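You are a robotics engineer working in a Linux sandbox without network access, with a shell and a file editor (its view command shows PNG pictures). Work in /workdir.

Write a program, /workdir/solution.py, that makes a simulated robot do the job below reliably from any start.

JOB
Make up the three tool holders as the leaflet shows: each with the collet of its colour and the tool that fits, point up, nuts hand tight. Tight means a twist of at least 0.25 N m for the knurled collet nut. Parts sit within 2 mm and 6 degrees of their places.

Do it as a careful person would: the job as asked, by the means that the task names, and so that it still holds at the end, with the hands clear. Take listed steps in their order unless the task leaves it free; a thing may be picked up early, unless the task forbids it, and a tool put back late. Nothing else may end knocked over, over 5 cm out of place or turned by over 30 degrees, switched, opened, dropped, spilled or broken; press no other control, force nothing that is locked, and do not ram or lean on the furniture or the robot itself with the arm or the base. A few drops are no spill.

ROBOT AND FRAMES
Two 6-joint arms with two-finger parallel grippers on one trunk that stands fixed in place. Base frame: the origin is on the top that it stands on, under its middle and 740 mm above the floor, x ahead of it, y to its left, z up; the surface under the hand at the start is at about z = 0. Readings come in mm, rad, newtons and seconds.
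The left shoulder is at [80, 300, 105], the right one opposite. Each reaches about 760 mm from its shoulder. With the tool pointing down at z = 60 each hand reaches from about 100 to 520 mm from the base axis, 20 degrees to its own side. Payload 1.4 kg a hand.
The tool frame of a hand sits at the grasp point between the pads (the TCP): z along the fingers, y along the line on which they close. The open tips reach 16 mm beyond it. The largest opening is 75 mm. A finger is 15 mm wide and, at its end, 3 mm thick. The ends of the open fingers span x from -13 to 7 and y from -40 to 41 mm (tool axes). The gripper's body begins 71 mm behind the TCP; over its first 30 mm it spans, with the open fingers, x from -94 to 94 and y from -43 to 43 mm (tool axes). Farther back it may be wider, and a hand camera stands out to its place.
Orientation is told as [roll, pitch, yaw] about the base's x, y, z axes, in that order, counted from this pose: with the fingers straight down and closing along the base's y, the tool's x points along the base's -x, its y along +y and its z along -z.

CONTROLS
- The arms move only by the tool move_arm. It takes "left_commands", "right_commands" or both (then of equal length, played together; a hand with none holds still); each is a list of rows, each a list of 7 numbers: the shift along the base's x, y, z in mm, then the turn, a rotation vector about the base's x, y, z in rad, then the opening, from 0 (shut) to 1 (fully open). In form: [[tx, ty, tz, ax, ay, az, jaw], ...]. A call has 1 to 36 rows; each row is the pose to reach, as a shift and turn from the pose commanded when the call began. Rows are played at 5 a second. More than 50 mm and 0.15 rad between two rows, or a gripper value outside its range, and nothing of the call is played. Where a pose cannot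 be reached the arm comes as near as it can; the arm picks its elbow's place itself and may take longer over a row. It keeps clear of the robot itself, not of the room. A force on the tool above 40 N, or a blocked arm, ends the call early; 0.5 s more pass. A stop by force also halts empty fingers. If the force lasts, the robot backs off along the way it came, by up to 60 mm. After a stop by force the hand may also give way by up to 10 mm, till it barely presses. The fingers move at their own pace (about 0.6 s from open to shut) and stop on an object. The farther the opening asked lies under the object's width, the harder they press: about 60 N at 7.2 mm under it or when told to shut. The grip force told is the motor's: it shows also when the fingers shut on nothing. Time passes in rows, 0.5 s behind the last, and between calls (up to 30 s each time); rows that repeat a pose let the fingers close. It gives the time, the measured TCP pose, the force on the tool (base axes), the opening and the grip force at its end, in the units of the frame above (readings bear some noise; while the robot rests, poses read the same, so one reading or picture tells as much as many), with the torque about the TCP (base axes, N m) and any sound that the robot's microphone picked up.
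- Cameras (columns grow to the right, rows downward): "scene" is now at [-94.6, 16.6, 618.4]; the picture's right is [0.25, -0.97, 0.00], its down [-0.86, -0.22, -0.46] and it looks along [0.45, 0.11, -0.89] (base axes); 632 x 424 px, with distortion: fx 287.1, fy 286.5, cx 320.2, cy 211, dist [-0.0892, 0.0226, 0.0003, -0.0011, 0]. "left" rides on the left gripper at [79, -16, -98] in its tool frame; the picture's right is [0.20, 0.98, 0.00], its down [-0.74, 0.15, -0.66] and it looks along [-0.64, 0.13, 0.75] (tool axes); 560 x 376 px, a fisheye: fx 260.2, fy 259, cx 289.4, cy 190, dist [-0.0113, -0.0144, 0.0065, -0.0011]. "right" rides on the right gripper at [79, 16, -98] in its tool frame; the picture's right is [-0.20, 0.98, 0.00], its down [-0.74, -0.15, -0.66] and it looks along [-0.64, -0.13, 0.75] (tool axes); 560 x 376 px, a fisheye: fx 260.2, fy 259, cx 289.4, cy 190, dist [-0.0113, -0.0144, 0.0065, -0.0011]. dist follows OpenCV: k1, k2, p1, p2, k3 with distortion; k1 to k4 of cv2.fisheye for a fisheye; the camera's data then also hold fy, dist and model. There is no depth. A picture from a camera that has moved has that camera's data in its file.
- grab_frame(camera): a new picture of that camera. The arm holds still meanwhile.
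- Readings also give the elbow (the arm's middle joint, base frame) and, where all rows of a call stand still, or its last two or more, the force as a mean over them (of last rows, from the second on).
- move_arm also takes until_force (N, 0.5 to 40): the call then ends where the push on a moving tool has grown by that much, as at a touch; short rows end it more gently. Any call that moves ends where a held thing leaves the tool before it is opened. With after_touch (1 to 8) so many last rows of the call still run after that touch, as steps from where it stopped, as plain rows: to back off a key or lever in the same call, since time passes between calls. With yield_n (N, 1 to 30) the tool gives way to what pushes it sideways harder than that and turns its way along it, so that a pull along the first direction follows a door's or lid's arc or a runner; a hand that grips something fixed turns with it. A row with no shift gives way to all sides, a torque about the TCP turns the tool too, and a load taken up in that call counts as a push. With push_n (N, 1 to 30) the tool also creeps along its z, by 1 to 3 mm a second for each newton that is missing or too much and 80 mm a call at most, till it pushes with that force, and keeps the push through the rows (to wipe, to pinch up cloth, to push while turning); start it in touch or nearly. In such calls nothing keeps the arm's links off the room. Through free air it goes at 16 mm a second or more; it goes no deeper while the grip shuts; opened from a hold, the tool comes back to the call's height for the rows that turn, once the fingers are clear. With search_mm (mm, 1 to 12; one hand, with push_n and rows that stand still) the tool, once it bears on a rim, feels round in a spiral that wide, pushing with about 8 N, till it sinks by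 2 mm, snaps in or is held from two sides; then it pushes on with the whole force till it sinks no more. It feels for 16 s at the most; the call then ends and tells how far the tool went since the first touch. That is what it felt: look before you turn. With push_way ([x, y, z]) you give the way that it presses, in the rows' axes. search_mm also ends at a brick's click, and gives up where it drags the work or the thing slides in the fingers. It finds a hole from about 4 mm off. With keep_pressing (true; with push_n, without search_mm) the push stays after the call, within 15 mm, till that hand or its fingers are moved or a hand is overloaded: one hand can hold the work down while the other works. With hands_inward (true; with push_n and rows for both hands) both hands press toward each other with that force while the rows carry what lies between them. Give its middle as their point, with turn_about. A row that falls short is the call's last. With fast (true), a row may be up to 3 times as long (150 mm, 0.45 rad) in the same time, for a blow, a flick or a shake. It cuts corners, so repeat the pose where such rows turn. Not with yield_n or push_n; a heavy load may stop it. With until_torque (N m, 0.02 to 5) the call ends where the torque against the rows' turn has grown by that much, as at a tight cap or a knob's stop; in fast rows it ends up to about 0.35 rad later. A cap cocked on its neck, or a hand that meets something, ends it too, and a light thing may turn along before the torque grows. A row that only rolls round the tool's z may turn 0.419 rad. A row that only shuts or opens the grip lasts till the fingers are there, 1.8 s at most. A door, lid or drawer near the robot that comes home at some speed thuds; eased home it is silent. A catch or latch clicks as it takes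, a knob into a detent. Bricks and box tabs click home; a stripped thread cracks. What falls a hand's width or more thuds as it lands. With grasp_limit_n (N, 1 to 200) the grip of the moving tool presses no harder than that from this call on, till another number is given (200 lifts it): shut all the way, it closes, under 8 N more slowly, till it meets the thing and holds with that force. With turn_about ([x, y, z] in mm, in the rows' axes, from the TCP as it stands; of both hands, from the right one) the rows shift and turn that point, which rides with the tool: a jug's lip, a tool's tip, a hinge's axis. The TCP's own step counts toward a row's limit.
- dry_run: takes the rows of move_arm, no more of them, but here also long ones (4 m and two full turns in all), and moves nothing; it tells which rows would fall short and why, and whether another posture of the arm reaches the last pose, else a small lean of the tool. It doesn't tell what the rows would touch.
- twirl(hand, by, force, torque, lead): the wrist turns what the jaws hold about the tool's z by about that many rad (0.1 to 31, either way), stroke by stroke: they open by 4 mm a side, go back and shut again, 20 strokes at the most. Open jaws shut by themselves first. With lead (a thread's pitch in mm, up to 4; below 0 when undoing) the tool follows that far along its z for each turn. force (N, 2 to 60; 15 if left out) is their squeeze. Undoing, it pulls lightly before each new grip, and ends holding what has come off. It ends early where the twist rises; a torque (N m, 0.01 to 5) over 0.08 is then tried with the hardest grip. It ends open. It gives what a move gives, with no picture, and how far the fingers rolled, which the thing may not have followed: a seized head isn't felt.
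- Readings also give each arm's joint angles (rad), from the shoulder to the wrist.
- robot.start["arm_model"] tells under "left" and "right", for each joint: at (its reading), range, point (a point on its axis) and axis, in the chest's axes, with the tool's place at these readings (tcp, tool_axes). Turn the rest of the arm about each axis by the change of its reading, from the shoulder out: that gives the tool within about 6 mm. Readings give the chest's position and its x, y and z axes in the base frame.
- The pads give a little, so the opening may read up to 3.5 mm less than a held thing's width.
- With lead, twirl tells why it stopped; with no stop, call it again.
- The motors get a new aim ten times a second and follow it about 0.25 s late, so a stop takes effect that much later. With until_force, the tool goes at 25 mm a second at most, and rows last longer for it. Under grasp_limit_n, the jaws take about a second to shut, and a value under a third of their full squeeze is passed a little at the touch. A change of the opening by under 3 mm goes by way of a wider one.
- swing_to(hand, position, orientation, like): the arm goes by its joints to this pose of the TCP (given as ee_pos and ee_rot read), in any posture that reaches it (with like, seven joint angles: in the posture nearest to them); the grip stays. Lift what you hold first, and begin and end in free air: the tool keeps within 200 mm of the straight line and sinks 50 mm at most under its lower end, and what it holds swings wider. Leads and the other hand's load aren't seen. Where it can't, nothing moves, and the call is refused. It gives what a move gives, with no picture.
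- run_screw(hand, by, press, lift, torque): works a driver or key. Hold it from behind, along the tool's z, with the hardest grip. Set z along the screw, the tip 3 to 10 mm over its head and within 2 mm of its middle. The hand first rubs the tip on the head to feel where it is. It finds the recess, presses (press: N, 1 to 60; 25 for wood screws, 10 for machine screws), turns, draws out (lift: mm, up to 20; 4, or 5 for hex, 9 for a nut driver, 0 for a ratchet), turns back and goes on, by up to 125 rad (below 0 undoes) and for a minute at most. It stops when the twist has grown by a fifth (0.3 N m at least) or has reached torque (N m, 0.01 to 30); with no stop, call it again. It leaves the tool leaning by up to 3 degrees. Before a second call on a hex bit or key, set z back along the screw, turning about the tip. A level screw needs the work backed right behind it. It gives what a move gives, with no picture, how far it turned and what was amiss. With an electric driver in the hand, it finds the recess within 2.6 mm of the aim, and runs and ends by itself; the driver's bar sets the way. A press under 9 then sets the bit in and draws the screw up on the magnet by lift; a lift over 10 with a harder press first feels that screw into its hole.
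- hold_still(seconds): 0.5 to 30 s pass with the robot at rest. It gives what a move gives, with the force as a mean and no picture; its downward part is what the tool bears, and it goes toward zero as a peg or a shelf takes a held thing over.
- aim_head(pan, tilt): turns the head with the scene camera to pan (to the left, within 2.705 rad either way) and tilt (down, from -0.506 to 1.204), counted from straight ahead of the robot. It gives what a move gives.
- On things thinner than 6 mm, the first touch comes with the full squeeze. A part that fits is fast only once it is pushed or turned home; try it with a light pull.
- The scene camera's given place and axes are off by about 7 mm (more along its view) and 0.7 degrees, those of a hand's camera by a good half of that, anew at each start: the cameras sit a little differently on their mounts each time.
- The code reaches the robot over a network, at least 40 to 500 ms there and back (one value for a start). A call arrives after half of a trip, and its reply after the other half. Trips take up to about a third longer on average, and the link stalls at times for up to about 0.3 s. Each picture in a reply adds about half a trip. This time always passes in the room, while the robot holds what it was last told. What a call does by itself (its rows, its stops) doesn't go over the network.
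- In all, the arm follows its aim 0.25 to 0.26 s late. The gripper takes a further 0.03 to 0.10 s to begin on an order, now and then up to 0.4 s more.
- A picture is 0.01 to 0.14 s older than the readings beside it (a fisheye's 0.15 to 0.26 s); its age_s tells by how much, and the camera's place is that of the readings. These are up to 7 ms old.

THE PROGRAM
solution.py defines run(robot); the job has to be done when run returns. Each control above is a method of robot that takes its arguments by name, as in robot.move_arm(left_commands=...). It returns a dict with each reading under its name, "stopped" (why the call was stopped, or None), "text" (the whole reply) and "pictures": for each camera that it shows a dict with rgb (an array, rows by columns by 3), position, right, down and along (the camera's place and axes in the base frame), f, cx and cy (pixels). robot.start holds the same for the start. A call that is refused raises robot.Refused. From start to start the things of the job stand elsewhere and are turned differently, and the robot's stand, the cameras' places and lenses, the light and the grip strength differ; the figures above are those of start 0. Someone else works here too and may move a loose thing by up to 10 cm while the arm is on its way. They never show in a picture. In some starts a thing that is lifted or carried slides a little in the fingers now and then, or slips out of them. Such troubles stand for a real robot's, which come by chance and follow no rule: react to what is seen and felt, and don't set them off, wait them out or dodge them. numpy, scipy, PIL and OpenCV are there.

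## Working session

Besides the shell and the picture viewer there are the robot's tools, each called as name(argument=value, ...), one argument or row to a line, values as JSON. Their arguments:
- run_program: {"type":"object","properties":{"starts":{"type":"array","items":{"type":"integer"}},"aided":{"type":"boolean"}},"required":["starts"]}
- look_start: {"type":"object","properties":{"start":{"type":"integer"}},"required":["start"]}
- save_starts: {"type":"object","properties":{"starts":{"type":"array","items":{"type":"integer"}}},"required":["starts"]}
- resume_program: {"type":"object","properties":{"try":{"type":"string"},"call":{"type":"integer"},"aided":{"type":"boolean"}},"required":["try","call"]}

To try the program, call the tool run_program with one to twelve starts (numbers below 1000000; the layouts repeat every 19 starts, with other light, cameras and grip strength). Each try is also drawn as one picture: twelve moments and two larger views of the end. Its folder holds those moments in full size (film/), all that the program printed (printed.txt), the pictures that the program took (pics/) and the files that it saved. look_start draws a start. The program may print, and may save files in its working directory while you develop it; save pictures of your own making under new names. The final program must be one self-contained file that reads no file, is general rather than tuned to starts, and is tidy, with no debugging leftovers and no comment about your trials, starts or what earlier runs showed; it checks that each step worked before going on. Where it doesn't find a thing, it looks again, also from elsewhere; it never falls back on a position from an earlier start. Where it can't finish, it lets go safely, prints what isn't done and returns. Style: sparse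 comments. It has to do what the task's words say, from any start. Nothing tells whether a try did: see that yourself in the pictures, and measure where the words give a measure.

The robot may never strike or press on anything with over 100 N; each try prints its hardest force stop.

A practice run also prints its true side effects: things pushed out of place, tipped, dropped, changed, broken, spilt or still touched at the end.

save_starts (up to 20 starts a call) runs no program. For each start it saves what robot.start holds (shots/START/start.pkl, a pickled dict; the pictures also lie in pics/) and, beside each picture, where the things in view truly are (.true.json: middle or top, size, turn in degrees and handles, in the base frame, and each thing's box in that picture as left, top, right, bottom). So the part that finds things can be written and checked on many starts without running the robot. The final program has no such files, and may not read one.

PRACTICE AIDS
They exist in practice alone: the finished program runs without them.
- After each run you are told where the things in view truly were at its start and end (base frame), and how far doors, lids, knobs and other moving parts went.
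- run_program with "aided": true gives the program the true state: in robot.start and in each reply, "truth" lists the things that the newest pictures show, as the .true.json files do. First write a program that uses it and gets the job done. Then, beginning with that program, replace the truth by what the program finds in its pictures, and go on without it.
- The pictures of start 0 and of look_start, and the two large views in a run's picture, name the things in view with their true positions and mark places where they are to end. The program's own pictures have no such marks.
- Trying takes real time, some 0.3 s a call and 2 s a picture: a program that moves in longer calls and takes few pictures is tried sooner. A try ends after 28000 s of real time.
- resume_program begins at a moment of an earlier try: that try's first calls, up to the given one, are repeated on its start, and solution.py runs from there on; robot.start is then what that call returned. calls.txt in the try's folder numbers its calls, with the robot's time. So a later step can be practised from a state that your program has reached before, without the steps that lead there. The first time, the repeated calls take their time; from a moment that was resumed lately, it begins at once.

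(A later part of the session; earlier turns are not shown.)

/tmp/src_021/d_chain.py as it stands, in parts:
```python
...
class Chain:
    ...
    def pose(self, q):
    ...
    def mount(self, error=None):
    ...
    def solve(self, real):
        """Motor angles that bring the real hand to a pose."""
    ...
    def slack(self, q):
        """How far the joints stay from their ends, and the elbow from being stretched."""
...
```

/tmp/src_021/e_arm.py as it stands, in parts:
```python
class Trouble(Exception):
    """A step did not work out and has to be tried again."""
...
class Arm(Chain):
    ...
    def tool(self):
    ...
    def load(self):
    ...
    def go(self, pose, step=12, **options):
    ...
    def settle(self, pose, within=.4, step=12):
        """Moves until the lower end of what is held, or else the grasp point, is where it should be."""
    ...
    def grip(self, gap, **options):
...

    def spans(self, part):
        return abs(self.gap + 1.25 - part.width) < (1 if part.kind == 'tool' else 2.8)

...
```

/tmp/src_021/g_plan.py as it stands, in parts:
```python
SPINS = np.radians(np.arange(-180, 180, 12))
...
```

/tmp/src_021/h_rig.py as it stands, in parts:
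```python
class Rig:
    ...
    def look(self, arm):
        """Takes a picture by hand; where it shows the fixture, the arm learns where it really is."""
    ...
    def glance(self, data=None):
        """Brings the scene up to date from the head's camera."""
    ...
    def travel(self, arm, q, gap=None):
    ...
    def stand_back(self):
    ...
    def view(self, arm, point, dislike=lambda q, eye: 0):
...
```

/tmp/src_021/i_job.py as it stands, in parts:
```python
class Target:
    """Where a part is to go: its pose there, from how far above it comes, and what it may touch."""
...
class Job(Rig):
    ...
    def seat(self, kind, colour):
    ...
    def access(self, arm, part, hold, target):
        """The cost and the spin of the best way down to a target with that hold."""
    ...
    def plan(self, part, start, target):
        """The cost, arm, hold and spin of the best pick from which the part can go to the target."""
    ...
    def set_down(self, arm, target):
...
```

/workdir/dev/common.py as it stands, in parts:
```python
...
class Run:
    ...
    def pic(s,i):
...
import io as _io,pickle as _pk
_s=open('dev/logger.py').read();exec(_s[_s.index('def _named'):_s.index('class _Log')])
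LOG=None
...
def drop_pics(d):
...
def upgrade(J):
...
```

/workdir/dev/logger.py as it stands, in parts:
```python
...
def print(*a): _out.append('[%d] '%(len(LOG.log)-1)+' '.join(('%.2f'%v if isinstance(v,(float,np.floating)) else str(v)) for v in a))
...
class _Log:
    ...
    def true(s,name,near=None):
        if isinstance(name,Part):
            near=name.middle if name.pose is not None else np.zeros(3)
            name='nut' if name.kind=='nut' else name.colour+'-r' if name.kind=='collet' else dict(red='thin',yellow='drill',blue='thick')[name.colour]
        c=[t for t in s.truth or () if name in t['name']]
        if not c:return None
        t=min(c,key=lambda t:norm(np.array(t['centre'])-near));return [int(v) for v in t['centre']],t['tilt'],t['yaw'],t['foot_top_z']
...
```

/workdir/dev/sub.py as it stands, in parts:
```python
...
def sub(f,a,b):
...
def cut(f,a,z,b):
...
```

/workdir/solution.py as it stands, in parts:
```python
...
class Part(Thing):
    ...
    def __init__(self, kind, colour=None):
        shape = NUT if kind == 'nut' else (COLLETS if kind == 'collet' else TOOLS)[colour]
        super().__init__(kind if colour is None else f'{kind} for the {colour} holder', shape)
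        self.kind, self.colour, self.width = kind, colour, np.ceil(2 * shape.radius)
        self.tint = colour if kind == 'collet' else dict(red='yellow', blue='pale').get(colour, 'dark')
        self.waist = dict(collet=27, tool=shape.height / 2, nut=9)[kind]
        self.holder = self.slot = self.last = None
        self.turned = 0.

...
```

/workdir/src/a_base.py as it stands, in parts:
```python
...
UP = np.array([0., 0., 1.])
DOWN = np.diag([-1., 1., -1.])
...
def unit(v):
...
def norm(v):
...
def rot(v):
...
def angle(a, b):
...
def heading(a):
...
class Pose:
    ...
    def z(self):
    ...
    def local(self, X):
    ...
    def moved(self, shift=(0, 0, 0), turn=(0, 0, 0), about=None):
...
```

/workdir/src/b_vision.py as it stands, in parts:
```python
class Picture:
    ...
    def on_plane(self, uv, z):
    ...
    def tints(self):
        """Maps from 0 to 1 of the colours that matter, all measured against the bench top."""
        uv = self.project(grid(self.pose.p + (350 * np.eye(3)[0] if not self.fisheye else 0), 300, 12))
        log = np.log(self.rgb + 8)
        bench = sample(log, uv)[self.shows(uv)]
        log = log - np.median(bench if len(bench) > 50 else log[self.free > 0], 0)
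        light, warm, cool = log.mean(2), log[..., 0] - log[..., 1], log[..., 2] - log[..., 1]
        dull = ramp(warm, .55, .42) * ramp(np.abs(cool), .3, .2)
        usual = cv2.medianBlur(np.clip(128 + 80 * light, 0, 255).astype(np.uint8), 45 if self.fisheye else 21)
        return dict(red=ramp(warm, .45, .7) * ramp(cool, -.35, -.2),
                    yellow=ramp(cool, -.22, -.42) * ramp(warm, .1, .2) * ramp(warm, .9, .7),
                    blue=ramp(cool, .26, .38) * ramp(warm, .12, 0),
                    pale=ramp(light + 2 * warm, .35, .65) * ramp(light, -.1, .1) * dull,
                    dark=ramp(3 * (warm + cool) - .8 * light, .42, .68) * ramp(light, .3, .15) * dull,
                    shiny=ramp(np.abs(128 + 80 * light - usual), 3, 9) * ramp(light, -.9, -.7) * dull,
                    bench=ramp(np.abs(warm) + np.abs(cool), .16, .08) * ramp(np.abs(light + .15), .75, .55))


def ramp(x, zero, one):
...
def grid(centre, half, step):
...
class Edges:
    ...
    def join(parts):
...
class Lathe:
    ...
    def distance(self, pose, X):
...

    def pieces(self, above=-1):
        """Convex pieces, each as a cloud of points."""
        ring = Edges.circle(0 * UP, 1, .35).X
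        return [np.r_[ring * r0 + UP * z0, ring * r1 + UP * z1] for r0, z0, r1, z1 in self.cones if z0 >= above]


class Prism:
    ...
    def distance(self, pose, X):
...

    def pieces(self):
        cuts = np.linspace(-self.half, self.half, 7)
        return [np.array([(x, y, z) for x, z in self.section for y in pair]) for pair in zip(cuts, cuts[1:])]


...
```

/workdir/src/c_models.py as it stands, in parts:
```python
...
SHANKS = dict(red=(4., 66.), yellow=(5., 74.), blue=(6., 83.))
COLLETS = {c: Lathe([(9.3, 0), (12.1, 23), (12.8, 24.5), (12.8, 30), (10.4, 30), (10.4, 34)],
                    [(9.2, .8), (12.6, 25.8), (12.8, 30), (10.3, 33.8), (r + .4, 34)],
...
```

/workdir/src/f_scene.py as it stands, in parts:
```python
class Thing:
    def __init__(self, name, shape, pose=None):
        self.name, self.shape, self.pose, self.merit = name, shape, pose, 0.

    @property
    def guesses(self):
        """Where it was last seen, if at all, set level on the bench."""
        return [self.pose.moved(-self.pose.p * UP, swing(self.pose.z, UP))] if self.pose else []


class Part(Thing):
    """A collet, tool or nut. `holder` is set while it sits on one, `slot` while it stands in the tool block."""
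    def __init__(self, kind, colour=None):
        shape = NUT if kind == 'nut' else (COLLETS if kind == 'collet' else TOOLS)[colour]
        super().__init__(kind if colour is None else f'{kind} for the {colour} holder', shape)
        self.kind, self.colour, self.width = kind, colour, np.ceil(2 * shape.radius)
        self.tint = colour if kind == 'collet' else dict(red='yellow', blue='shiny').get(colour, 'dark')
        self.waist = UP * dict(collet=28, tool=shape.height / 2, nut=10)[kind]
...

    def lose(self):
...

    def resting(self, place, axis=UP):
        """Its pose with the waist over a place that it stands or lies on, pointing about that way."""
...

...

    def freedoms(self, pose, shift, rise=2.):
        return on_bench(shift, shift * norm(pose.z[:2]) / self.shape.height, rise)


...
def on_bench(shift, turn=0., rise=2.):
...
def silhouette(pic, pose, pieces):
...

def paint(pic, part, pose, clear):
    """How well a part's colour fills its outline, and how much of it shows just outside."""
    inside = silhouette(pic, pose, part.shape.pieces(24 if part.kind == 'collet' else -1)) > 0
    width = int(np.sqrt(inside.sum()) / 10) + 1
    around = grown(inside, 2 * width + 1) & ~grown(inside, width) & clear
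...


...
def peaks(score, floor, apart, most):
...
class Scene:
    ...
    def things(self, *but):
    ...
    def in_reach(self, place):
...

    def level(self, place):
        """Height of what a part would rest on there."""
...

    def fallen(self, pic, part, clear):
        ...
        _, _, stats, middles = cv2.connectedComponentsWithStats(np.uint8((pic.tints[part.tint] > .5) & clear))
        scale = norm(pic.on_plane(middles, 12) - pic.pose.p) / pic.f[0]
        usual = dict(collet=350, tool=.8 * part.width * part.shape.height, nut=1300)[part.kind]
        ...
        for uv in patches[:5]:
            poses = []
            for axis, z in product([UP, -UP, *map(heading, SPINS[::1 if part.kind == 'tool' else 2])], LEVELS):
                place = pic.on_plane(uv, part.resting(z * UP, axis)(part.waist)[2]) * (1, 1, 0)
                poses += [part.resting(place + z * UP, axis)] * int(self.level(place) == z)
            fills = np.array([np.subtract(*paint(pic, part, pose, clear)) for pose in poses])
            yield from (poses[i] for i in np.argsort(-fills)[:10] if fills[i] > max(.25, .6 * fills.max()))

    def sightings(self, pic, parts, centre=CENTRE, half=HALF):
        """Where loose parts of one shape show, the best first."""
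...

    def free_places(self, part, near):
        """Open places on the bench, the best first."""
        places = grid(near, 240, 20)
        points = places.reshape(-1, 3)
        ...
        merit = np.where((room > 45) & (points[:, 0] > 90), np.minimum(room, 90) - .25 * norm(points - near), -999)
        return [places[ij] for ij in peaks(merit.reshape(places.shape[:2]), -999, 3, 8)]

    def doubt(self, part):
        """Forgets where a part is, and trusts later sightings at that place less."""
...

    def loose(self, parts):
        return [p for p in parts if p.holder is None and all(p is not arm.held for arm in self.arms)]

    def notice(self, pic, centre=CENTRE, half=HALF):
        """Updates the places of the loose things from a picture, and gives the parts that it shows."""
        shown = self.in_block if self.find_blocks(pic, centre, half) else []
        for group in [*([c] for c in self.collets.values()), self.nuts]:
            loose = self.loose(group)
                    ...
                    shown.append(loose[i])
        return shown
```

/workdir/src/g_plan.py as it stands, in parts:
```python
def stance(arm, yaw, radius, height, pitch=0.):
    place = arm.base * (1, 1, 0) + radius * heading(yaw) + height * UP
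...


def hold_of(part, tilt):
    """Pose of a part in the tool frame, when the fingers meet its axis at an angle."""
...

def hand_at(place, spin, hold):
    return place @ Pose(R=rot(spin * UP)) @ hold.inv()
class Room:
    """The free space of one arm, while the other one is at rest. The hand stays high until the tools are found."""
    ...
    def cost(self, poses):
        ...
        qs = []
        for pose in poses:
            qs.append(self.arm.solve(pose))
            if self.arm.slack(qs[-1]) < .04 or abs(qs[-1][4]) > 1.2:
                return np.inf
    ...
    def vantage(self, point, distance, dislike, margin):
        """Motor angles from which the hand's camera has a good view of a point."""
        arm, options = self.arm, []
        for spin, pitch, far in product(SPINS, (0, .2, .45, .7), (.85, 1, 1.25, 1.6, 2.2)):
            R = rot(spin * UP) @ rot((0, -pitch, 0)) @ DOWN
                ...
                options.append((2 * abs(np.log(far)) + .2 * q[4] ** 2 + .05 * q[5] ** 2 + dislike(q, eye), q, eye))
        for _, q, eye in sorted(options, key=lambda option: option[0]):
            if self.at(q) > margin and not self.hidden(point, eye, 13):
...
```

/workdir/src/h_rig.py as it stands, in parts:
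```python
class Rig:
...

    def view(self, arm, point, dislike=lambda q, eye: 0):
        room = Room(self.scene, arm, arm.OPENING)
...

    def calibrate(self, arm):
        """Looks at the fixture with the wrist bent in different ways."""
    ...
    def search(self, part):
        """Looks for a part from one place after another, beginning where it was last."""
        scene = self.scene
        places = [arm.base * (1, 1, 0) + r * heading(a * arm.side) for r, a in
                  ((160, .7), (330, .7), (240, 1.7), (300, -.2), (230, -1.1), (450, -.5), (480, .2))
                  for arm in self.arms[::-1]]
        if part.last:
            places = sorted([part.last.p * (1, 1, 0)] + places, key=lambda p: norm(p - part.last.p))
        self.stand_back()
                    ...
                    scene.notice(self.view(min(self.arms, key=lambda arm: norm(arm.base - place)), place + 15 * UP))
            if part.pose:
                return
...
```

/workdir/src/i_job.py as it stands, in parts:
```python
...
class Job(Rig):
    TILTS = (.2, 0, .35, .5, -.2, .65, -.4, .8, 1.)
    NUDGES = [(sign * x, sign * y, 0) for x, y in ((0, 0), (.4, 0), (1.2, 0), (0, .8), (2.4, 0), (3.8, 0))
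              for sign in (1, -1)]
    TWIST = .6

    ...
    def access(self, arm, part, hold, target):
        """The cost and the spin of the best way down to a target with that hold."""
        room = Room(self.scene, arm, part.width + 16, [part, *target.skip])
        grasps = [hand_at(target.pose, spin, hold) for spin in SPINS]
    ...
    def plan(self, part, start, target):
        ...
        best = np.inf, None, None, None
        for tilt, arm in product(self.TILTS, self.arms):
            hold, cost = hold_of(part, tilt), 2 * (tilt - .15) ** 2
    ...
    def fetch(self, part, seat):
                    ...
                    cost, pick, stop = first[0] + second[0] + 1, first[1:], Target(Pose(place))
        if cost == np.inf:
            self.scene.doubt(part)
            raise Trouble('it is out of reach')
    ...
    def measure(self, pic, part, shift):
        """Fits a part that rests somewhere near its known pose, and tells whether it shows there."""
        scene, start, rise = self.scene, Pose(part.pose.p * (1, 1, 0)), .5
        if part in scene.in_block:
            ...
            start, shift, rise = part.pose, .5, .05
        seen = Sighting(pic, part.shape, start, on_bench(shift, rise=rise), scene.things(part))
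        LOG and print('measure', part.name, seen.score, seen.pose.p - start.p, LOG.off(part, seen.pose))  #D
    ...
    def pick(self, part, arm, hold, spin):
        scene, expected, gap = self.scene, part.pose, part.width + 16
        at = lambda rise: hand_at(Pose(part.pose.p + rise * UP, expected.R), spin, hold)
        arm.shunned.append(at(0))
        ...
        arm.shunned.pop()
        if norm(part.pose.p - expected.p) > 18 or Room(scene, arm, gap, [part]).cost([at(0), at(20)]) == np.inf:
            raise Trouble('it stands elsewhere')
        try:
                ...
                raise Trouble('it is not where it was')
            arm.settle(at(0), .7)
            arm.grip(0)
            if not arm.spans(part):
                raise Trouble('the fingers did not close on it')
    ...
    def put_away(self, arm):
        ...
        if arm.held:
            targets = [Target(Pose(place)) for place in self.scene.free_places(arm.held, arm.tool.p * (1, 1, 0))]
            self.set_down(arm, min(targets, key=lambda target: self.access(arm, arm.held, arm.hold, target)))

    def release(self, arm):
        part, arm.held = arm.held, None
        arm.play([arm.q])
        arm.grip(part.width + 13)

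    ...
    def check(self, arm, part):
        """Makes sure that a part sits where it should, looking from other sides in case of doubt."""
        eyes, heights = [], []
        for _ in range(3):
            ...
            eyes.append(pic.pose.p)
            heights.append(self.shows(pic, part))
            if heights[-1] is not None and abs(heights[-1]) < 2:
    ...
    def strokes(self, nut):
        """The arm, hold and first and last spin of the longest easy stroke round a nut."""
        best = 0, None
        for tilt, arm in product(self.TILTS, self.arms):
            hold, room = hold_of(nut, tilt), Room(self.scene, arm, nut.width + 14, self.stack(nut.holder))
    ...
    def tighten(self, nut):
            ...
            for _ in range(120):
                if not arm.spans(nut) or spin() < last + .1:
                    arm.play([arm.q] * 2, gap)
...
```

```bash
cd /workdir && cat > /tmp/e.py <<'E'
import sys;sys.path.insert(0,'dev')
from sub import *
sub('c_models.py',"(12.8, 24.5), (12.8, 30), (10.4, 30)","(12.8, 24.5), (12.8, 25.5), (12.8, 30), (10.4, 30)")
sub('b_vision.py',"""    def pieces(self, above=-1):""","""    def pieces(self):""")
sub('b_vision.py',""" in self.cones if z0 >= above]""",""" in self.cones]""")
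cut('f_scene.py','def paint(','    width = int(','''def painted(pic, part, pose):
    """The pixels that have a part's colour; of a collet that is the ring at its top."""
    pieces, bare = part.shape.pieces(), 3 * (part.kind == 'collet')
    before = pieces[:bare] if pose.local(pic.pose.p)[2] < part.waist[2] else []
    return silhouette(pic, pose, pieces[bare:]) > silhouette(pic, pose, before)


def paint(pic, part, pose, clear):
    """How well a part's colour fills its outline, and how much of it shows just outside."""
    inside = painted(pic, part, pose)
''')
sub('f_scene.py',"""                place = pic.on_plane(uv, part.resting(z * UP, axis)(part.waist)[2]) * (1, 1, 0)
                poses += [part.resting(place + z * UP, axis)] * int(self.level(place) == z)
""","""                under = lambda uv: pic.on_plane(uv, part.resting(z * UP, axis)(part.waist)[2]) * (1, 1, 0) + z * UP
                if self.level(under(uv)) == z:
                    pixels = np.argwhere(painted(pic, part, part.resting(under(uv), axis)))[:, ::-1]
                    poses.append(part.resting(under(2 * uv - np.r_[pixels, [uv]].mean(0)), axis))
""")
E
python3 /tmp/e.py; python3 dev/t_drop.py collet > /tmp/o1 & python3 dev/t_drop.py tool > /tmp/o2; wait; cat /tmp/o1 /tmp/o2
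```

```text
0 b 82 12 61:e1 m1.19 h-60 | 63:e1 m1.33 h-64 | 65:e1 m1.52 h-56 | 67:e1 m1.48 h-56
0 r 82 12 131:e1 m1.33 h131 | 133:e1 m1.55 h138 | 136:e1 m1.43 h135 | 138:e1 m1.46 h135
0 y 0 17 200:e0 m1.73 | 202:e2 m1.57 | 204:e1 m1.64 | 206:e1 m1.68
1 b 82 12 92:e1 m1.23 h-61 | 94:e1 m1.51 h-68 | 96:e1 m1.41 h-69 | 98:e2 m1.54 h-70
1 r 82 12 115:e2 m1.31 h83 | 117:e1 m1.48 h95 | 119:e3 m1.51 h95 | 121:e1 m1.56 h95
1 y 82 12 138:- | 140:e1 m1.57 h-104 | 143:e2 m1.43 h-103 | 145:e1 m1.54 h-102
2 y 82 12 74:e2 m1.48 h161 | 76:e1 m1.44 h156 | 78:e2 m1.42 h162
2 b 82 12 140:e1 m1.18 h-86 | 142:e6 m1.13 h-99 | 144:-[ 0.41  0.65  0.97 13.98 55.47] | 146:e1 m1.44 h-94
2 r 0 17 206:e1 m1.57 | 208:e1 m1.51 | 211:e1 m1.71 | 213:e1 m1.71
3 y 82 12 34:e4 m1.25 h-58 | 36:e1 m1.67 h-73 | 38:e1 m1.52 h-74 | 40:e2 m1.52 h-73
3 r 82 12 55:e3 m1.19 h-82 | 57:e1 m1.46 h-96 | 59:e1 m1.51 h-98 | 61:e1 m1.54 h-98
3 b 82 12 97:BAD t82 e164 m1.45 h89 | 99:- | 101:e1 m1.51 h-77 | 103:e2 m1.61 h-76
4 y 82 12 35:- | 37:-[ 0.4   0.27  0.88 91.42 36.41] | 39:-[ 0.4   0.68  0.88 94.14 38.88] | 41:e2 m1.44 h-30
4 b 0 17 157:e1 m1.48 | 159:e2 m1.59 | 161:e1 m1.67 | 163:e1 m1.55
4 r 180 17 221:- | 223:e2 m1.55 | 225:- | 227:e1 m1.45
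6 r 82 12 60:e3 m1.18 h-11 | 62:e2 m1.38 h1 | 64:e2 m1.41 h2 | 66:e2 m1.35 h0
6 y 82 12 171:e1 m1.40 h-130 | 173:e1 m1.51 h-127 | 175:e1 m1.51 h-126 | 177:e1 m1.57 h-127
6 b 82 12 195:e1 m1.43 h60 | 197:e2 m1.46 h62 | 200:e1 m1.50 h64 | 202:e1 m1.49 h64
7 b 82 12 128:- | 130:- | 132:-
7 y 142 19 193:BAD t179 e6 m1.09 | 195:- | 198:-[ 0.45  0.36  0.95  0.87 50.06] | 200:-[ 0.37  0.33  0.93  4.01 45.07]
7 r 82 12 215:e3 m1.33 h128 | 217:- | 219:e2 m1.47 h121 | 221:e2 m1.32 h119
10 y 82 12 39:e5 m1.30 h132 | 41:e2 m1.42 h161 | 43:e2 m1.46 h160 | 45:e4 m1.52 h158
10 b 82 12 105:e1 m1.38 h-154 | 107:e1 m1.53 h-155 | 109:e1 m1.54 h-156 | 111:e1 m1.39 h-157
10 r 82 12 170:e2 m1.20 h80 | 172:e2 m1.44 h82 | 174:e1 m1.40 h81 | 176:e1 m1.40 h82
12 y 82 12 41:e2 m1.39 h-59 | 43:e2 m1.53 h-60 | 45:e1 m1.58 h-62 | 47:e1 m1.57 h-61
12 r 0 17 89:e1 m1.65 | 91:e0 m1.61 | 93:e1 m1.59 | 95:e1 m1.64
12 b 82 12 113:e1 m1.53 h-128 | 115:e2 m1.53 h-127 | 117:e2 m1.55 h-128 | 119:e3 m1.52 h-131
[[21  4  2]
 [68 11  0]] 0.5865701032134721
0 y 90 5 38:-[ 0.67  0.41  0.97  9.98 17.5 ] | 40:e1 m1.73 h-13 | 42:e1 m1.68 h-13
0 b 88 8 88:- | 90:- | 92:- | 94:BAD t90 e58 m1.28 h68
0 r 0 33 178:- | 180:e0 m1.57 | 183:e0 m1.63 | 185:e2 m1.44
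1 y 0 37 40:-[ 0.8   0.36  0.97 13.26 16.81] | 42:e1 m1.53 | 44:e1 m1.39 | 46:BAD t89 e773 m1.52 h-72
1 b 67 21 161:- | 163:BAD t89 e120 m1.18 h110 | 165:BAD t90 e390 m1.03 h-88 | 167:-
1 r 0 33 210:- | 212:e1 m1.56 | 214:e1 m1.29 | 216:e2 m1.67
2 y 0 37 58:- | 60:e4 m1.67
2 b 90 6 96:BAD t89 e524 m1.35 h-92 | 98:BAD t89 e240 m1.00 h90 | 100:-[ 0.22  0.12  0.94 42.81 15.98] | 102:-
2 r 0 33 186:- | 188:-[ 0.61  0.54  0.78  0.95 43.54] | 190:-[ 0.63  0.52  0.8   1.08 40.92] | 192:-[ 0.66  0.62  0.68  0.09 44.99]
3 b 0 42 118:- | 120:e6 m1.22 | 122:e2 m1.50 | 124:-[ 0.36  0.75  0.92 57.13 34.77]
3 r 0 33 139:- | 141:e2 m1.50 | 143:e2 m1.43 | 145:e1 m1.62
3 y 0 49 163:- | 165:- | 167:BAD t89 e750 m1.58 h-72 | 169:BAD t89 e751 m1.36 h108
4 r 0 59 58:- | 60:- | 62:e0 m1.28
4 y 0 49 79:- | 81:BAD t89 e544 m1.26 h-1 | 83:BAD t0 e19 m1.84
4 b 0 42 127:- | 129:- | 131:- | 133:-
6 r 0 33 38:- | 40:e4 m1.46 | 42:e1 m1.21 | 44:e4 m1.49
6 b 0 42 82:- | 84:-[ 0.26  0.64  0.91 37.53 29.55] | 86:-[ 0.27  0.5   0.89 34.73 25.91] | 88:BAD t90 e57 m1.17 h167
6 y 0 63 122:BAD t90 e1027 m1.19 h73 | 124:e3 m1.31 | 126:BAD t90 e458 m1.12 h0 | 128:BAD t89 e223 m1.14 h-60
7 y 0 63 36:- | 38:e3 m1.83 | 40:e2 m1.69 | 42:e4 m1.74
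7 b 90 6 57:- | 59:-[ 0.46  0.75  0.92 -4.6  29.74] | 61:- | 63:-
7 r 0 33 105:- | 107:e2 m1.14 | 109:e2 m1.22 | 111:e8 m1.27
10 y 90 5 62:e1 m1.66 h179 | 64:e2 m1.87 h180 | 66:e1 m1.93 h-180 | 68:e1 m1.83 h180
10 r 0 33 127:- | 129:e1 m1.09
10 b 90 6 144:- | 146:-[ 0.62  0.32  0.93 22.79 56.91] | 148:-[ 0.6   0.21  0.93 21.96 57.11] | 150:e4 m1.27 h85
12 b 0 68 135:- | 137:- | 140:- | 142:BAD t89 e321 m1.22 h-91
12 r 90 4 163:e3 m1.53 h142 | 165:e2 m1.85 h-38 | 168:e1 m1.64 h-37 | 170:e2 m1.36 h-37
12 y 90 5 185:e1 m1.48 h-59 | 187:e0 m1.87 h-55 | 190:e1 m1.94 h-54 | 192:e1 m1.84 h-54
[[ 3 22  2]
 [38 23 13]] 0.8561227982587153
```

```bash
cd /workdir && for c in red yellow blue; do grep -h "measure tool for the $c" runs/020*/log.txt runs/021*/log.txt | awk '{print $8}' | sort -n | tr '\n' ' '; echo; done; grep -h PLAN runs/020*/log.txt | sed 's/.*PLAN //; s/ for the \w* holder//' | awk '{print $1,$4}' | sort | uniq -c; grep -h wall runs/020*/log.txt | cut -c1-120
```

```text
0.00 0.00 0.00 0.00 0.08 0.13 0.54 0.55 0.59 0.60 0.60 0.61 0.62 0.63 0.65 0.65 0.66 0.66 0.68 0.69 0.70 0.70 0.70 0.70 0.70 0.71 0.72 0.72 0.73 0.73 0.76 0.78 0.78 0.80 0.80 0.86 0.87 0.93 
0.00 0.23 0.27 0.56 0.60 0.61 0.64 0.64 0.66 0.67 0.67 0.67 0.68 0.71 0.71 0.73 0.73 0.75 0.76 0.76 0.76 0.76 0.77 0.78 0.78 0.79 0.79 0.79 0.80 0.80 0.83 0.85 0.85 0.85 0.86 0.86 0.87 0.87 0.87 0.88 0.91 0.96 
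0.27 0.34 0.34 0.35 0.36 0.37 0.38 0.38 0.39 0.39 0.41 0.42 0.42 0.42 0.43 0.43 0.43 0.44 0.44 0.45 0.45 0.45 0.46 0.46 0.46 0.47 0.47 0.48 0.48 0.48 0.49 0.49 0.49 0.50 0.51 0.51 0.52 0.52 0.52 0.53 0.55 0.55 
     24 collet 0.20
      6 collet 0.35
      3 collet 0.50
      5 collet 0.65
      2 collet 0.80
      4 nut 0.20
     27 nut 0.35
      4 nut 0.50
      1 nut 0.65
      2 tool 0.20
     30 tool 0.35
      2 tool 1.00
[595] wall 1980.11 cpu 90.05 {'aim_head': (1, 4), 'move_arm': (495, 1566), 'grab_frame': (99, 256)}
[538] wall 2022.98 cpu 80.15 {'aim_head': (1, 4), 'move_arm': (445, 1634), 'grab_frame': (92, 257)}
[518] wall 1772.40 cpu 155.17 {'aim_head': (1, 4), 'move_arm': (391, 1217), 'grab_frame': (126, 318)}
[586] wall 2036.12 cpu 81.28 {'aim_head': (1, 3), 'move_arm': (493, 1642), 'grab_frame': (92, 243)}
[525] wall 1802.72 cpu 73.63 {'aim_head': (1, 3), 'move_arm': (433, 1448), 'grab_frame': (91, 223)}
[565] wall 1823.64 cpu 85.20 {'aim_head': (1, 3), 'move_arm': (474, 1463), 'grab_frame': (90, 221)}
[562] wall 1933.25 cpu 85.65 {'aim_head': (1, 5), 'move_arm': (465, 1538), 'grab_frame': (96, 253)}
[576] wall 1904.53 cpu 78.56 {'aim_head': (1, 4), 'move_arm': (481, 1528), 'grab_frame': (94, 241)}
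[517] wall 1839.20 cpu 71.86 {'aim_head': (1, 3), 'move_arm': (426, 1462), 'grab_frame': (90, 242)}
[637] wall 2161.17 cpu 82.15 {'aim_head': (1, 5), 'move_arm': (542, 1776), 'grab_frame': (94, 251)}
[558] wall 1858.72 cpu 176.77 {'aim_head': (1, 3), 'move_arm': (407, 1264), 'grab_frame': (149, 348)}
[584] wall 1800.61 cpu 78.48 {'aim_head': (1, 5), 'move_arm': (483, 1426), 'grab_frame': (100, 230)}
```

```bash
cd /workdir && cat > /tmp/e.py <<'E'
import sys;sys.path.insert(0,'dev')
from sub import *
cut('b_vision.py',"        usual = cv2.medianBlur","        return dict(red=","")
cut('b_vision.py',"                    shiny=","                    bench=","")
sub('f_scene.py',"blue='shiny'","blue='pale'")
sub('f_scene.py',"""    def freedoms(self""","""    def span(self, hold):
        return self.shape.height if abs(hold.z[1]) > .7 else self.width

    def freedoms(self""")
cut('f_scene.py',"        scale = norm(pic.on_plane","            poses = []","""        places = pic.on_plane(middles, 12)
        usual = dict(collet=350, tool=.8 * part.width * part.shape.height, nut=1300)[part.kind]
        odd = np.abs(np.log(stats[:, cv2.CC_STAT_AREA] * (norm(places - pic.pose.p) / pic.f[0]) ** 2 / usual))
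        near = lambda place: norm((place - part.last.p)[:2]) < 170 if part.kind == 'tool' else self.in_reach(place)
        for uv in [middles[i] for i in np.argsort(odd) if odd[i] < 1.6 and near(places[i])][:5]:
""")
cut('f_scene.py',"    def free_places(","    def loose(",'''    def free_places(self, part, near, most):
        """Poses in which a part could be set down on open parts of the bench, the upright ones first."""
        places = grid(near, 240, 20)
        points = places.reshape(-1, 3)
        room = np.min([t.shape.distance(t.pose, points + 10 * UP) for t in self.things(part)], 0)
        merit = np.where((room > 45) & (points[:, 0] > 90), np.minimum(room, 90) - .25 * norm(points - near), -999)
        return [part.resting(places[ij], axis) for axis in (UP, *map(heading, SPINS[::5]))
                for ij in peaks(merit.reshape(places.shape[:2]), -999, 3, most)]

    def doubt(self, part):
        """Forgets where a part is, and trusts later sightings at that place less."""
        self.ghosts.append(part.place)
        part.lose()

''')
cut('f_scene.py',"        for group in [*([c] for","        return shown",'''        for group in [*([part] for part in self.parts if part.kind != 'nut' and part.slot is None), self.nuts]:
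            loose = [part for part in self.loose(group) if part.kind != 'tool' or part.pose or part.last]
            found = self.sightings(pic, loose, centre, half)[:len(loose)] if loose else []
            apart = np.array([[norm(s.place - p.place) if p.pose else 150 for s in found] for p in loose])
            for i, j in zip(*linear_sum_assignment(np.sqrt(apart))) if found else ():
                part, seen = loose[i], found[j]
                if apart[i, j] < 30 and angle(part.pose.z, seen.pose.z) > .05 and not pic.fisheye:
                    continue
                if apart[i, j] <= 150 or seen.merit > part.merit:
                    part.pose, part.merit = seen.pose, seen.merit
                    shown.append(part)
''')
cut('g_plan.py',"def hold_of(","def hand_at",'''def hold_of(part, tilt, lying=False):
    """Pose of a part in the tool frame, when the fingers meet its axis at an angle."""
    R = DOWN @ rot((0, tilt, 0))
    pad = np.array([-3., 0, 4] if part.kind == 'nut' else [-1., 0, 8])
    beyond, _, along = (([(7.2, 0, 16), (-4.7, 0, 16)] - pad) @ R).T
    height = dict(nut=3.5, collet=17, tool=part.shape.height - 29)[part.kind] - along.min()
    if abs(tilt) > 2:
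        height = part.shape.height - 3.5 - along.max()
    excess = lying * max((beyond * np.sign(tilt)).max() - part.shape.radius + 1, 0)
    return Pose(pad + R @ (excess * np.sign(tilt), 0, -height), R)


def holds(part, start, end):
    """Ways to hold a part from one pose to another, each with its cost."""
    before, after = angle(start.z, UP), angle(end.z, UP)
    if before + after < .5:
        return [(hold_of(part, tilt), 2 * (tilt - .15) ** 2) for tilt in TILTS]
    ways = [(hold_of(part, sign * ((before + after) / 2 + more), True), 2 * more ** 2)
            for more in (0, .06, -.06, .12, .22, -.3, .35, .5) for sign in (1, -1)]
    if abs(before - after) < .5 and part.kind != 'tool':
        endwise = [DOWN @ rot((sign * np.pi / 2, 0, 0)) for sign in (1, -1)]
        ways += [(Pose((-1, 0, 9) - R[:, 2] * part.shape.height / 2, R), .5) for R in endwise]
    return ways


''')
sub('g_plan.py',"def stance(","TILTS = (.2, 0, .35, .5, -.2, .65, -.4, .8, 1.)\n\n\ndef stance(")
cut('g_plan.py',"        for spin, pitch, far in product","        for _, q, eye in sorted",'''        for spin, pitch, aside, far in product(SPINS, (-.3, 0, .2, .45, .7), (-.5, 0, .5), (.85, 1, 1.25, 1.6, 2.2)):
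            R = rot(spin * UP) @ rot((0, -pitch, 0)) @ DOWN
            eye = point - far * distance * R @ unit((-.39, aside, .92))
            q = arm.solve(Pose(eye - R @ (79, 0, -98), R))
            if arm.slack(q) > .04 and abs(q[4]) < 1.1:
                cost = 2 * abs(np.log(far)) + 3 * abs(aside) + (pitch < 0) + .2 * q[4] ** 2 + .05 * q[5] ** 2
                options.append((cost + dislike(q, eye), q, eye))
''')
sub('g_plan.py',"""        qs = []
        for pose in poses:
""","""        qs = []
        if abs(poses[0].R[2, 1]) > .17:
            return np.inf
        for pose in poses:
""")
sub('e_arm.py',"""    def spans(self, part):
        return abs(self.gap + 1.25 - part.width) <""","""    def spans(self, part, hold):
        return abs(self.gap + 1.25 - part.span(hold)) <""")
cut('h_rig.py',"    def view(","    def calibrate",'''    def view(self, arm, point, dislike):
        room = Room(self.scene, arm, arm.OPENING)
        self.travel(arm, room.vantage(point, 210, dislike, 25 if arm.views else 45), arm.OPENING)
        return self.look(arm)

    def view_anew(self, arm, point, eyes):
        """Looks at a point from a place that is not yet in the list, and adds it."""
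        pic = self.view(arm, point, lambda q, eye: sum(ramp(norm(eye - e), 150, 0) for e in eyes))
        eyes.append(pic.pose.p)
        return pic

''')
cut('h_rig.py',"        if part.last:\n","            if part.pose:",'''        places += [scene.fixture((x, y, 0)) for x in (110, -110) for y in (-100, 100)]
        if part.last:
            places = sorted([part.last.p * (1, 1, 0)] * 2 + places, key=lambda p: norm(p - part.last.p))
        self.stand_back()
        for place in places:
            self.glance()
            if part.pose is None:
                with suppress(Trouble):
                    arm = min(self.arms, key=lambda arm: norm(arm.base - place))
                    scene.notice(self.view_anew(arm, place + 15 * UP, eyes))
''')
sub('h_rig.py','''last."""
        scene = self.scene
''','''last."""
        scene, eyes = self.scene, []
''')
f='i_job.py'
sub(f,"    TILTS = (.2, 0, .35, .5, -.2, .65, -.4, .8, 1.)\n","")
sub(f,"""        best = 0, None
        for tilt, arm in product(self.TILTS""","""        best = 0, None
        for tilt, arm in product(TILTS""")
sub(f,"arm, part.width + 16, [part,","arm, part.span(hold) + 16, [part,")
cut(f,"        for tilt, arm in product(self.TILTS","        if cost == np.inf:\n            self.scene.doubt",'''        for (hold, cost), arm in product(holds(part, start, target.pose), self.arms):
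            if cost < best[0]:
                more, spin = self.access(arm, part, hold, Target(start))
                cost += more
            if cost < best[0]:
                cost += self.access(arm, part, hold, target)[0]
            if cost < best[0]:
                best = cost, arm, hold, spin
        return best

    def choose(self, part, seat):
        """The best pick, and the free place on the bench to take the part to first if that is easier."""
        cost, *pick = self.plan(part, part.level, seat)
        stop = None
        for pose in self.scene.free_places(part, (240, 0, 0), 4) if part.slot is None else ():
            if cost > 1.5 and (pose.z[2] > .5 or part.pose.z[2] < .5):
                first, *other = self.plan(part, part.level, Target(pose))
                if first + 1 < cost and (both := first + 1 + self.plan(part, pose, seat)[0]) < cost:
                    cost, pick, stop = both, other, Target(pose)
        return cost, pick, stop

    def fetch(self, part, seat):
        cost, pick, stop = self.choose(part, seat)
''')
sub('f_scene.py',"""    @property
    def guesses(self):
        poses =""","""    @property
    def level(self):
        return Pose(self.pose.p, self.resting(self.pose.p, self.pose.z).R)

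    @property
    def guesses(self):
        poses =""")
sub('f_scene.py',"def level(self, place)","def ground(self, place)")
sub('f_scene.py',"self.level(under","self.ground(under")
sub(f,"Pose(part.pose.p * (1, 1, 0)), .5","part.guesses[0], .5")
sub(f,"start, on_bench(shift, rise=rise), scene.things(part))","start, part.freedoms(start, shift, rise), scene.things(part))")
sub(f,"""part.pose, part.width + 16
        at = lambda rise: hand_at(Pose(part.pose.p + rise * UP, expected.R), spin, hold)""","""part.pose, part.span(hold) + 16
        at = lambda rise: hand_at(part.level.moved(rise * UP), spin, hold)""")
sub(f,"""        if norm(part.pose.p - expected.p) > 18 or Room(scene, arm, gap, [part]).cost([at(0), at(20)]) == np.inf:
""","""        shifted = norm(part.pose.p - expected.p) > 18 or angle(part.pose.z, expected.z) > .3
        if shifted or Room(scene, arm, gap, [part]).cost([at(1), at(20)]) == np.inf:
""")
sub(f,"""            arm.settle(at(0), .7)
            arm.grip(0)
            if not arm.spans(part):""","""            if part.place[2] < 9:  # so thin that the fingertips have to bear on the bench
                arm.settle(at(2), .7)
                arm.go(at(-2), 2, free=False)
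            else:
                arm.settle(at(0), .7)
            arm.grip(0)
            if not arm.spans(part, hold):""")
s=open('src/i_job.py').read().replace("arm.spans(nut)","arm.spans(nut, hold)");open('src/i_job.py','w').write(s)
sub(f,"arm.grip(part.width + 13)","arm.grip(part.span(arm.hold) + 13)")
cut(f,"            targets = [Target(Pose(place))","    def release",'''            targets = [Target(pose) for pose in self.scene.free_places(arm.held, arm.tool.p * (1, 1, 0), 8)]
            costs = [self.access(arm, arm.held, arm.hold, target)[0] - 2 * target.pose.z[2] for target in targets]
            if min(costs) == np.inf:
                raise Trouble('there is no place to set it down')
            self.set_down(arm, targets[np.argmin(costs)])

''')
cut(f,"        eyes, heights = [], []","            heights.append(",'''        eyes, heights = [(arm.tool @ arm.mount()).p], []
        for _ in range(3):
            pic = self.view_anew(arm, part.place, eyes) if heights else self.look(arm)
''')
sub('dev/logger.py',"name.middle","name.place")
E
python3 /tmp/e.py; cat > dev/t_drop2.py <<'E'
exec(open('/workdir/dev/common.py').read())
import time
D=pickle.load(open('/tmp/drops.pkl','rb'))
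for d in D:
    kind=d['kind']
    if kind not in sys.argv[1:] or d['T']['tilt']==0 and kind!='tool':continue
    best=None
    for i,pic,J,p in drop_pics(d):
        S=upgrade(J).scene;part=min((q for q in S.parts if q.holder=='gone' and q.kind==kind),key=lambda q:norm(q.last.p-d['last']));part.holder=None
        S.fixed=[t for t in S.fixed if 'junk' not in t.name]
        F=S.sightings(pic,S.loose([q for q in S.parts if q.shape is part.shape]));F=[f for f in F if norm(f.pose(UP*part.shape.height/2)-p)<12]
        if F and pic.fisheye:best=J,part,F[0]
    if not best:print(d['s'],kind,d['c'],d['T']['tilt'],'not found');continue
    J,part,f=best;part.pose=f.pose;t0=time.time();o=[]
    for _ in range(3):
        cost,pick,stop=J.choose(part,J.seat(kind,d['c']))
        if cost==np.inf:o.append('NO '+str(sorted((round(t.shape.distance(t.pose,[part.place])[0]),t.name) for t in J.scene.things(part))[:2]));break
        g=hand_at(part.level,pick[2],pick[1])
        o.append(f"c{cost:.1f} {pick[0].name} t{angle(pick[1].z,-UP)*-np.sign(pick[1].z[0]):.2f}{'E'*int(abs(pick[1].z[1])>.5)} p{angle(g.z,-UP):.2f}"+(f" -> z{stop.pose.z[2]:.1f}" if stop else ''))
        if not stop:break
        part.pose=stop.pose
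    print(d['s'],kind,d['c'],d['T']['tilt'],p.round(),' | '.join(o),round(time.time()-t0),flush=True)
E
python3 dev/t_drop2.py collet > /tmp/o1 2>&1 & python3 dev/t_drop2.py nut tool > /tmp/o2 2>&1; wait; cat /tmp/o1 /tmp/o2
```

```text
0 collet blue 82 [405. 208.  12.] c1.0 left t1.22 p0.22 0
0 collet red 82 [265. -70.  12.] NO [(22, 'plate'), (57, 'blue holder')] 7
1 collet blue 82 [398. -60.  12.] c1.1 right t0.78 p0.66 0
1 collet red 82 [239. -98.  12.] c2.9 left t-0.66 p0.78 7
1 collet yellow 82 [366.  29.  12.] NO [(18, 'lug'), (19, 'plate')] 7
2 collet yellow 82 [198. -44.  12.] c1.9 right t-0.94 p0.50 8
2 collet blue 82 [ 385. -233.   12.] NO [(12, 'leaflet'), (84, 'lug')] 5
3 collet yellow 82 [306. 173.  12.] c1.6 left t1.22 p0.22 7
3 collet red 82 [340. 181.  12.] c0.9 left t1.22 p0.22 0
3 collet blue 82 [ 98. -38.  12.] c2.0 left t1.44 p0.00 -> z0.1 | c0.5 right t1.07 p0.37 14
4 collet yellow 82 [422. 151.  12.] c1.6 left t1.44 p0.00 -> z0.1 | c0.4 left t0.94 p0.50 10
4 collet red 180 [194.  46.  17.] NO [(69, 'plate'), (84, 'collet block')] 51
6 collet red 82 [431. -55.  12.] c1.6 right t1.50 p0.06 -> z0.1 | c0.4 right t1.07 p0.37 10
6 collet yellow 82 [ 356. -125.   12.] c6.8 right t-0.00E p0.17 -> z0.1 | c0.4 left t0.78 p0.66 9
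6 collet blue 82 [177.  61.  12.] c5.9 left t-1.66 p0.22 -> z0.1 | c1.5 left t1.07 p0.37 11
7 collet blue 82 not found
7 collet yellow 142 not found
7 collet red 82 [ 436. -315.   12.] c2.1 right t-1.44 p0.00 -> z0.1 | c0.7 left t1.22 p0.22 9
10 collet yellow 82 [417.  65.  12.] c1.3 right t1.07 p0.37 0
10 collet blue 82 [150. -25.  12.] c1.6 left t1.44 p0.00 -> z0.1 | c0.4 left t1.07 p0.37 16
10 collet red 82 [375.  62.  12.] c1.5 left t0.84 p0.60 8
12 collet yellow 82 [348. 235.  12.] c4.0 left t1.56 p0.12 -> z0.1 | c0.7 left t1.07 p0.37 11
12 collet blue 82 [ 37. 470.  12.] c2.2 left t-1.44 p0.00 -> z0.1 | c0.8 left t1.07 p0.37 9
0 tool yellow 90 [ 455. -102.    5.] c7.0 right t1.92 p0.35 -> z0.0 | c2.3 left t-0.79 p0.79 17
0 tool blue 88 not found
0 nut red 180 [238. 327.  11.] NO [(29, 'collet block'), (82, 'plate')] 41
0 tool red 0 [396. -57.  33.] c0.1 left t0.35 p0.35 0
1 tool yellow 0 [ 208. -206.   37.] c0.2 right t0.35 p0.35 0
1 tool blue 67 not found
1 tool red 0 [ 300. -270.   33.] c0.1 right t0.35 p0.35 0
1 nut blue 90 not found
2 tool yellow 0 [ 313. -251.   37.] c2.5 right t-0.00 p0.00 -> z1.0 | c0.1 right t0.35 p0.35 7
2 tool blue 90 not found
2 tool red 0 [ 345. -218.   33.] c0.2 right t0.35 p0.35 0
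3 tool blue 0 not found
3 tool red 0 [ 314. -416.   33.] c0.1 right t0.35 p0.35 0
3 tool yellow 0 not found
3 nut red 180 [253. 303.  11.] NO [(122, 'collet block'), (142, 'arm')] 34
4 tool red 0 [ 302. -416.   59.] c1.9 right t-0.00 p0.00 -> z1.0 | c0.1 right t0.35 p0.35 6
4 tool yellow 0 not found
4 tool blue 0 not found
4 nut blue 180 [411.  53.  11.] NO [(64, 'nut'), (69, 'plate')] 41
4 nut yellow 180 [527.  73.  11.] NO [(49, 'leaflet'), (185, 'plate')] 23
6 tool red 0 [ 291. -579.   33.] c0.7 right t0.20 p0.20 1
6 tool blue 0 not found
6 tool yellow 0 not found
6 nut red 180 [ 135. -514.   11.] NO [(76, 'tool block'), (118, 'arm plate')] 33
7 tool yellow 0 [ 193. -408.   63.] c0.1 right t0.35 p0.35 0
7 tool blue 90 not found
7 tool red 0 [ 172. -492.   33.] c1.2 right t0.35 p0.35 1
7 nut yellow 180 [ 194. -152.   11.] NO [(30, 'plate'), (42, 'yellow holder')] 49
10 tool yellow 90 [ 207. -248.    5.] c7.9 right t-1.51 p0.06 -> z0.0 | c2.2 right t-0.79 p0.79 14
10 tool red 0 [ 368. -179.   33.] c1.5 right t-0.00 p0.00 -> z1.0 | c0.1 left t0.35 p0.35 3
10 tool blue 90 [ 286. -372.    6.] NO [(5, 'nut'), (73, 'tool block')] 4
10 nut red 180 [422. 155.  11.] NO [(109, 'collet block'), (122, 'plate')] 33
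12 tool blue 0 not found
12 tool red 90 [ 249. -118.    4.] c6.3 right t-1.14 p0.44 10
12 tool yellow 90 [ 91. -80.   5.] c3.4 right t-1.01 p0.57 5
12 nut yellow 90 [ 257. -112.   21.] c1.6 right t-1.63 p0.06 -> z0.0 | c0.3 right t0.91 p0.67 11
```

```bash
cd /workdir && cat > /tmp/e.py <<'E'
import sys;sys.path.insert(0,'dev')
from sub import *
f='f_scene.py'
cut(f,"    def resting(","    @property\n    def level",'''    def resting(self, place, axis=UP, tilt=None):
        """Its pose with the waist over a place that it stands or lies on, pointing about that way."""
        tilt = tilt or min(self.tilts, key=lambda tilt: abs(tilt - angle(axis, UP)))
        R = rot(UP * np.arctan2(axis[1], axis[0]) * (0 < tilt < np.pi)) @ rot((0, tilt, 0))
        return Pose(place - R @ self.waist * (1, 1, 0) - UP * (self.shape.profile @ R[2, ::2]).min(), R)

''')
cut(f,"    def free_places(","        places = grid(near",'''    def free_places(self, part, near):
        """Open places on the bench, the best first."""
''')
cut(f,"        return [part.resting(places[ij]","    def doubt",'''        return [places[ij] for ij in peaks(merit.reshape(places.shape[:2]), -999, 3, 8)]

''')
sub(f,"""    def freedoms(self""","""    def opening(self, hold):
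        return self.span(hold) + (16 if self.pose.z[2] > .5 else 10)

    def freedoms(self""")
f='g_plan.py'
sub(f,'''tilt, lying=False):
    """Pose of a part in the tool frame, when the fingers meet its axis at an angle."""''','''tilt, depth=20):
    """Pose of a part in the tool frame, when the fingers meet its axis at an angle and pass it by `depth` at most."""''')
sub(f,"lying * max((beyond * np.sign(tilt)).max() - part.shape.radius + 1, 0)","max((beyond * np.sign(tilt)).max() - depth, 0)")
cut(f,"    ways = [(hold_of(part, sign","        endwise =",'''    tilts = [(sign * ((before + after) / 2 + more), 4 * more ** 2)
             for more in (0, .06, -.06, .12, .22, -.3, .35, .5) for sign in (1, -1)]
    ways = [(hold_of(part, tilt, part.shape.radius - 1), cost) for tilt, cost in tilts]
    if abs(before - after) < .5 and part.kind != 'tool':
        ways += [(hold_of(part, sign * (before + more), 4.5), 1) for more in (0, .3, -.3, .55, -.55) for sign in (1, -1)]
''')
sub(f,"""        qs = []
        if abs(poses[0].R[2, 1]) > .17:
""","""        qs = []
        if abs(poses[0].R[2, 1]) > .6:
""")
f='i_job.py'
sub(f,"arm, part.span(hold) + 16, [part,","arm, part.opening(hold), [part,")
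sub(f,"part.pose, part.span(hold) + 16","part.pose, part.opening(hold)")
cut(f,"    def choose(","    def fetch(",'''    def stops(self, part, places):
        """Poses to set a part down in. One that is upside down is let go before it lies quite level."""
        tilt = 1.8 if part.pose.z[2] < -.5 else None
        lying = [part.resting(place, heading(a), tilt) for place in places for a in SPINS[::5]]
        return [part.resting(place) for place in places] + lying

    def choose(self, part, seat):
        """The best pick, and the free place on the bench to take the part to first if that is easier."""
        cost, *pick = self.plan(part, part.level, seat)
        stop, upright = None, part.pose.z[2] > .5
        for pose in self.stops(part, self.scene.free_places(part, (240, 0, 0))[:4]) if part.slot is None else ():
            if cost > (4 if part.kind == 'tool' else 1.5) and (pose.z[2] > .5 or not upright):
                first, *other = self.plan(part, part.level, Target(pose))
                settled = part.resting(pose(part.waist) * (1, 1, 0), pose.z)
                if first + 1 < cost and (both := first + 1 + self.plan(part, settled, seat)[0]) < cost:
                    cost, pick, stop = both, other, Target(pose)
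        return cost, pick, stop

''')
sub(f,"""            targets = [Target(pose) for pose in self.scene.free_places(arm.held, arm.tool.p * (1, 1, 0), 8)]
""","""            places = self.scene.free_places(arm.held, arm.tool.p * (1, 1, 0))
            targets = [Target(pose) for pose in self.stops(arm.held, places)]
""")
E
python3 /tmp/e.py; sed -i "s/ and kind!='tool':continue/:continue/" dev/t_drop2.py; python3 dev/t_drop2.py collet > /tmp/o1 2>&1 & python3 dev/t_drop2.py nut tool > /tmp/o2 2>&1; wait; cat /tmp/o1 /tmp/o2 | grep -v "not found"
```

```text
Still running in the background as job /tmp/bash_jobs.1000/9fe1a70f4868 (pid 7172).
```

```bash
cat /tmp/o1 /tmp/o2 | grep -v "not found" | cut -c1-110
```

```text
0 collet blue 82 [405. 208.  12.] c1.4 left t1.22 p0.22 0
0 collet red 82 [265. -70.  12.] c2.7 right t0.78 p0.68 32
1 collet blue 82 [398. -60.  12.] c1.1 right t0.78 p0.66 1
1 collet red 82 [239. -98.  12.] c2.4 left t-0.72 p0.72 27
1 collet yellow 82 [366.  29.  12.] c6.3 right t-1.14 p0.50 -> z0.1 | c0.7 left t1.07 p0.37 31
2 collet yellow 82 [198. -44.  12.] c1.8 right t-0.94 p0.50 35
2 collet blue 82 [ 385. -233.   12.] NO [(12, 'leaflet'), (84, 'lug')] 20
3 collet yellow 82 [306. 173.  12.] c1.9 left t1.22 p0.22 26
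3 collet red 82 [340. 181.  12.] c1.4 left t1.22 p0.22 1
3 collet blue 82 [ 98. -38.  12.] c2.2 left t1.44 p0.00 -> z0.1 | c0.8 right t1.07 p0.37 36
4 collet yellow 82 [422. 151.  12.] c1.7 left t1.44 p0.00 -> z0.1 | c0.5 left t0.94 p0.50 22
4 collet red 180 [194.  46.  17.] c3.1 right t2.47 p0.67 -> z-0.2 | c0.5 left t-0.72 p0.80 69
6 collet red 82 [431. -55.  12.] c1.9 right t1.50 p0.06 -> z0.1 | c0.6 right t1.07 p0.37 22
6 collet yellow 82 [ 356. -125.   12.] c6.0 right t-0.00E p0.17 -> z0.1 | c0.5 left t0.78 p0.66 32
6 collet blue 82 [177.  61.  12.] c5.1 left t-1.14 p0.36 -> z0.1 | c1.1 right t1.07 p0.37 46
7 collet red 82 [ 436. -315.   12.] c2.5 right t-1.44 p0.00 -> z0.1 | c1.0 right t1.07 p0.37 27
10 collet yellow 82 [417.  65.  12.] c1.5 right t1.07 p0.37 26
10 collet blue 82 [150. -25.  12.] c1.8 left t1.44 p0.00 -> z0.1 | c0.6 left t1.07 p0.37 38
10 collet red 82 [375.  62.  12.] c1.4 left t0.78 p0.66 1
12 collet yellow 82 [348. 235.  12.] c3.6 left t1.74 p0.37 -> z0.1 | c0.9 left t1.07 p0.37 29
12 collet blue 82 [ 37. 470.  12.] c2.5 left t-1.44 p0.00 -> z0.1 | c1.0 left t1.07 p0.37 27
0 tool yellow 90 [ 455. -102.    5.] c7.2 right t1.79 p0.22 -> z0.0 | c2.3 left t-0.79 p0.79 20
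0 nut red 180 [238. 327.  11.] c6.5 left t-2.41 p0.73 -> z-0.2 | c1.3 right t1.01 p0.69 45
3 nut red 180 [253. 303.  11.] c2.2 left t2.59 p0.55 -> z-0.2 | c0.6 right t1.01 p0.60 44
4 nut blue 180 [411.  53.  11.] c3.1 right t2.53 p0.61 -> z-0.2 | c0.9 left t1.14 p0.48 52
4 nut yellow 180 [527.  73.  11.] c3.4 left t-2.41 p0.73 -> z-0.2 | c0.9 left t1.14 p0.48 28
6 nut red 180 [ 135. -514.   11.] c3.1 right t2.53 p0.61 -> z-0.2 | c0.7 left t-0.79 p0.79 41
7 nut yellow 180 [ 194. -152.   11.] c2.7 left t-2.47 p0.67 -> z-0.2 | c0.8 right t-1.01 p0.57 61
10 tool yellow 90 [ 207. -248.    5.] c7.9 right t-1.51 p0.06 -> z0.0 | c2.2 right t-0.79 p0.79 26
10 tool blue 90 [ 286. -372.    6.] NO [(5, 'nut'), (73, 'tool block')] 13
10 nut red 180 [422. 155.  11.] c2.9 right t-2.41 p0.73 -> z-0.2 | c1.1 right t1.14 p0.48 41
12 tool red 90 [ 249. -118.    4.] c6.1 right t-1.14 p0.44 26
12 tool yellow 90 [ 91. -80.   5.] c3.3 right t-1.01 p0.57 0
12 nut yellow 90 [ 257. -112.   21.] c1.7 right t-1.63 p0.06 -> z0.0 | c0.3 right t0.91 p0.67 27
```

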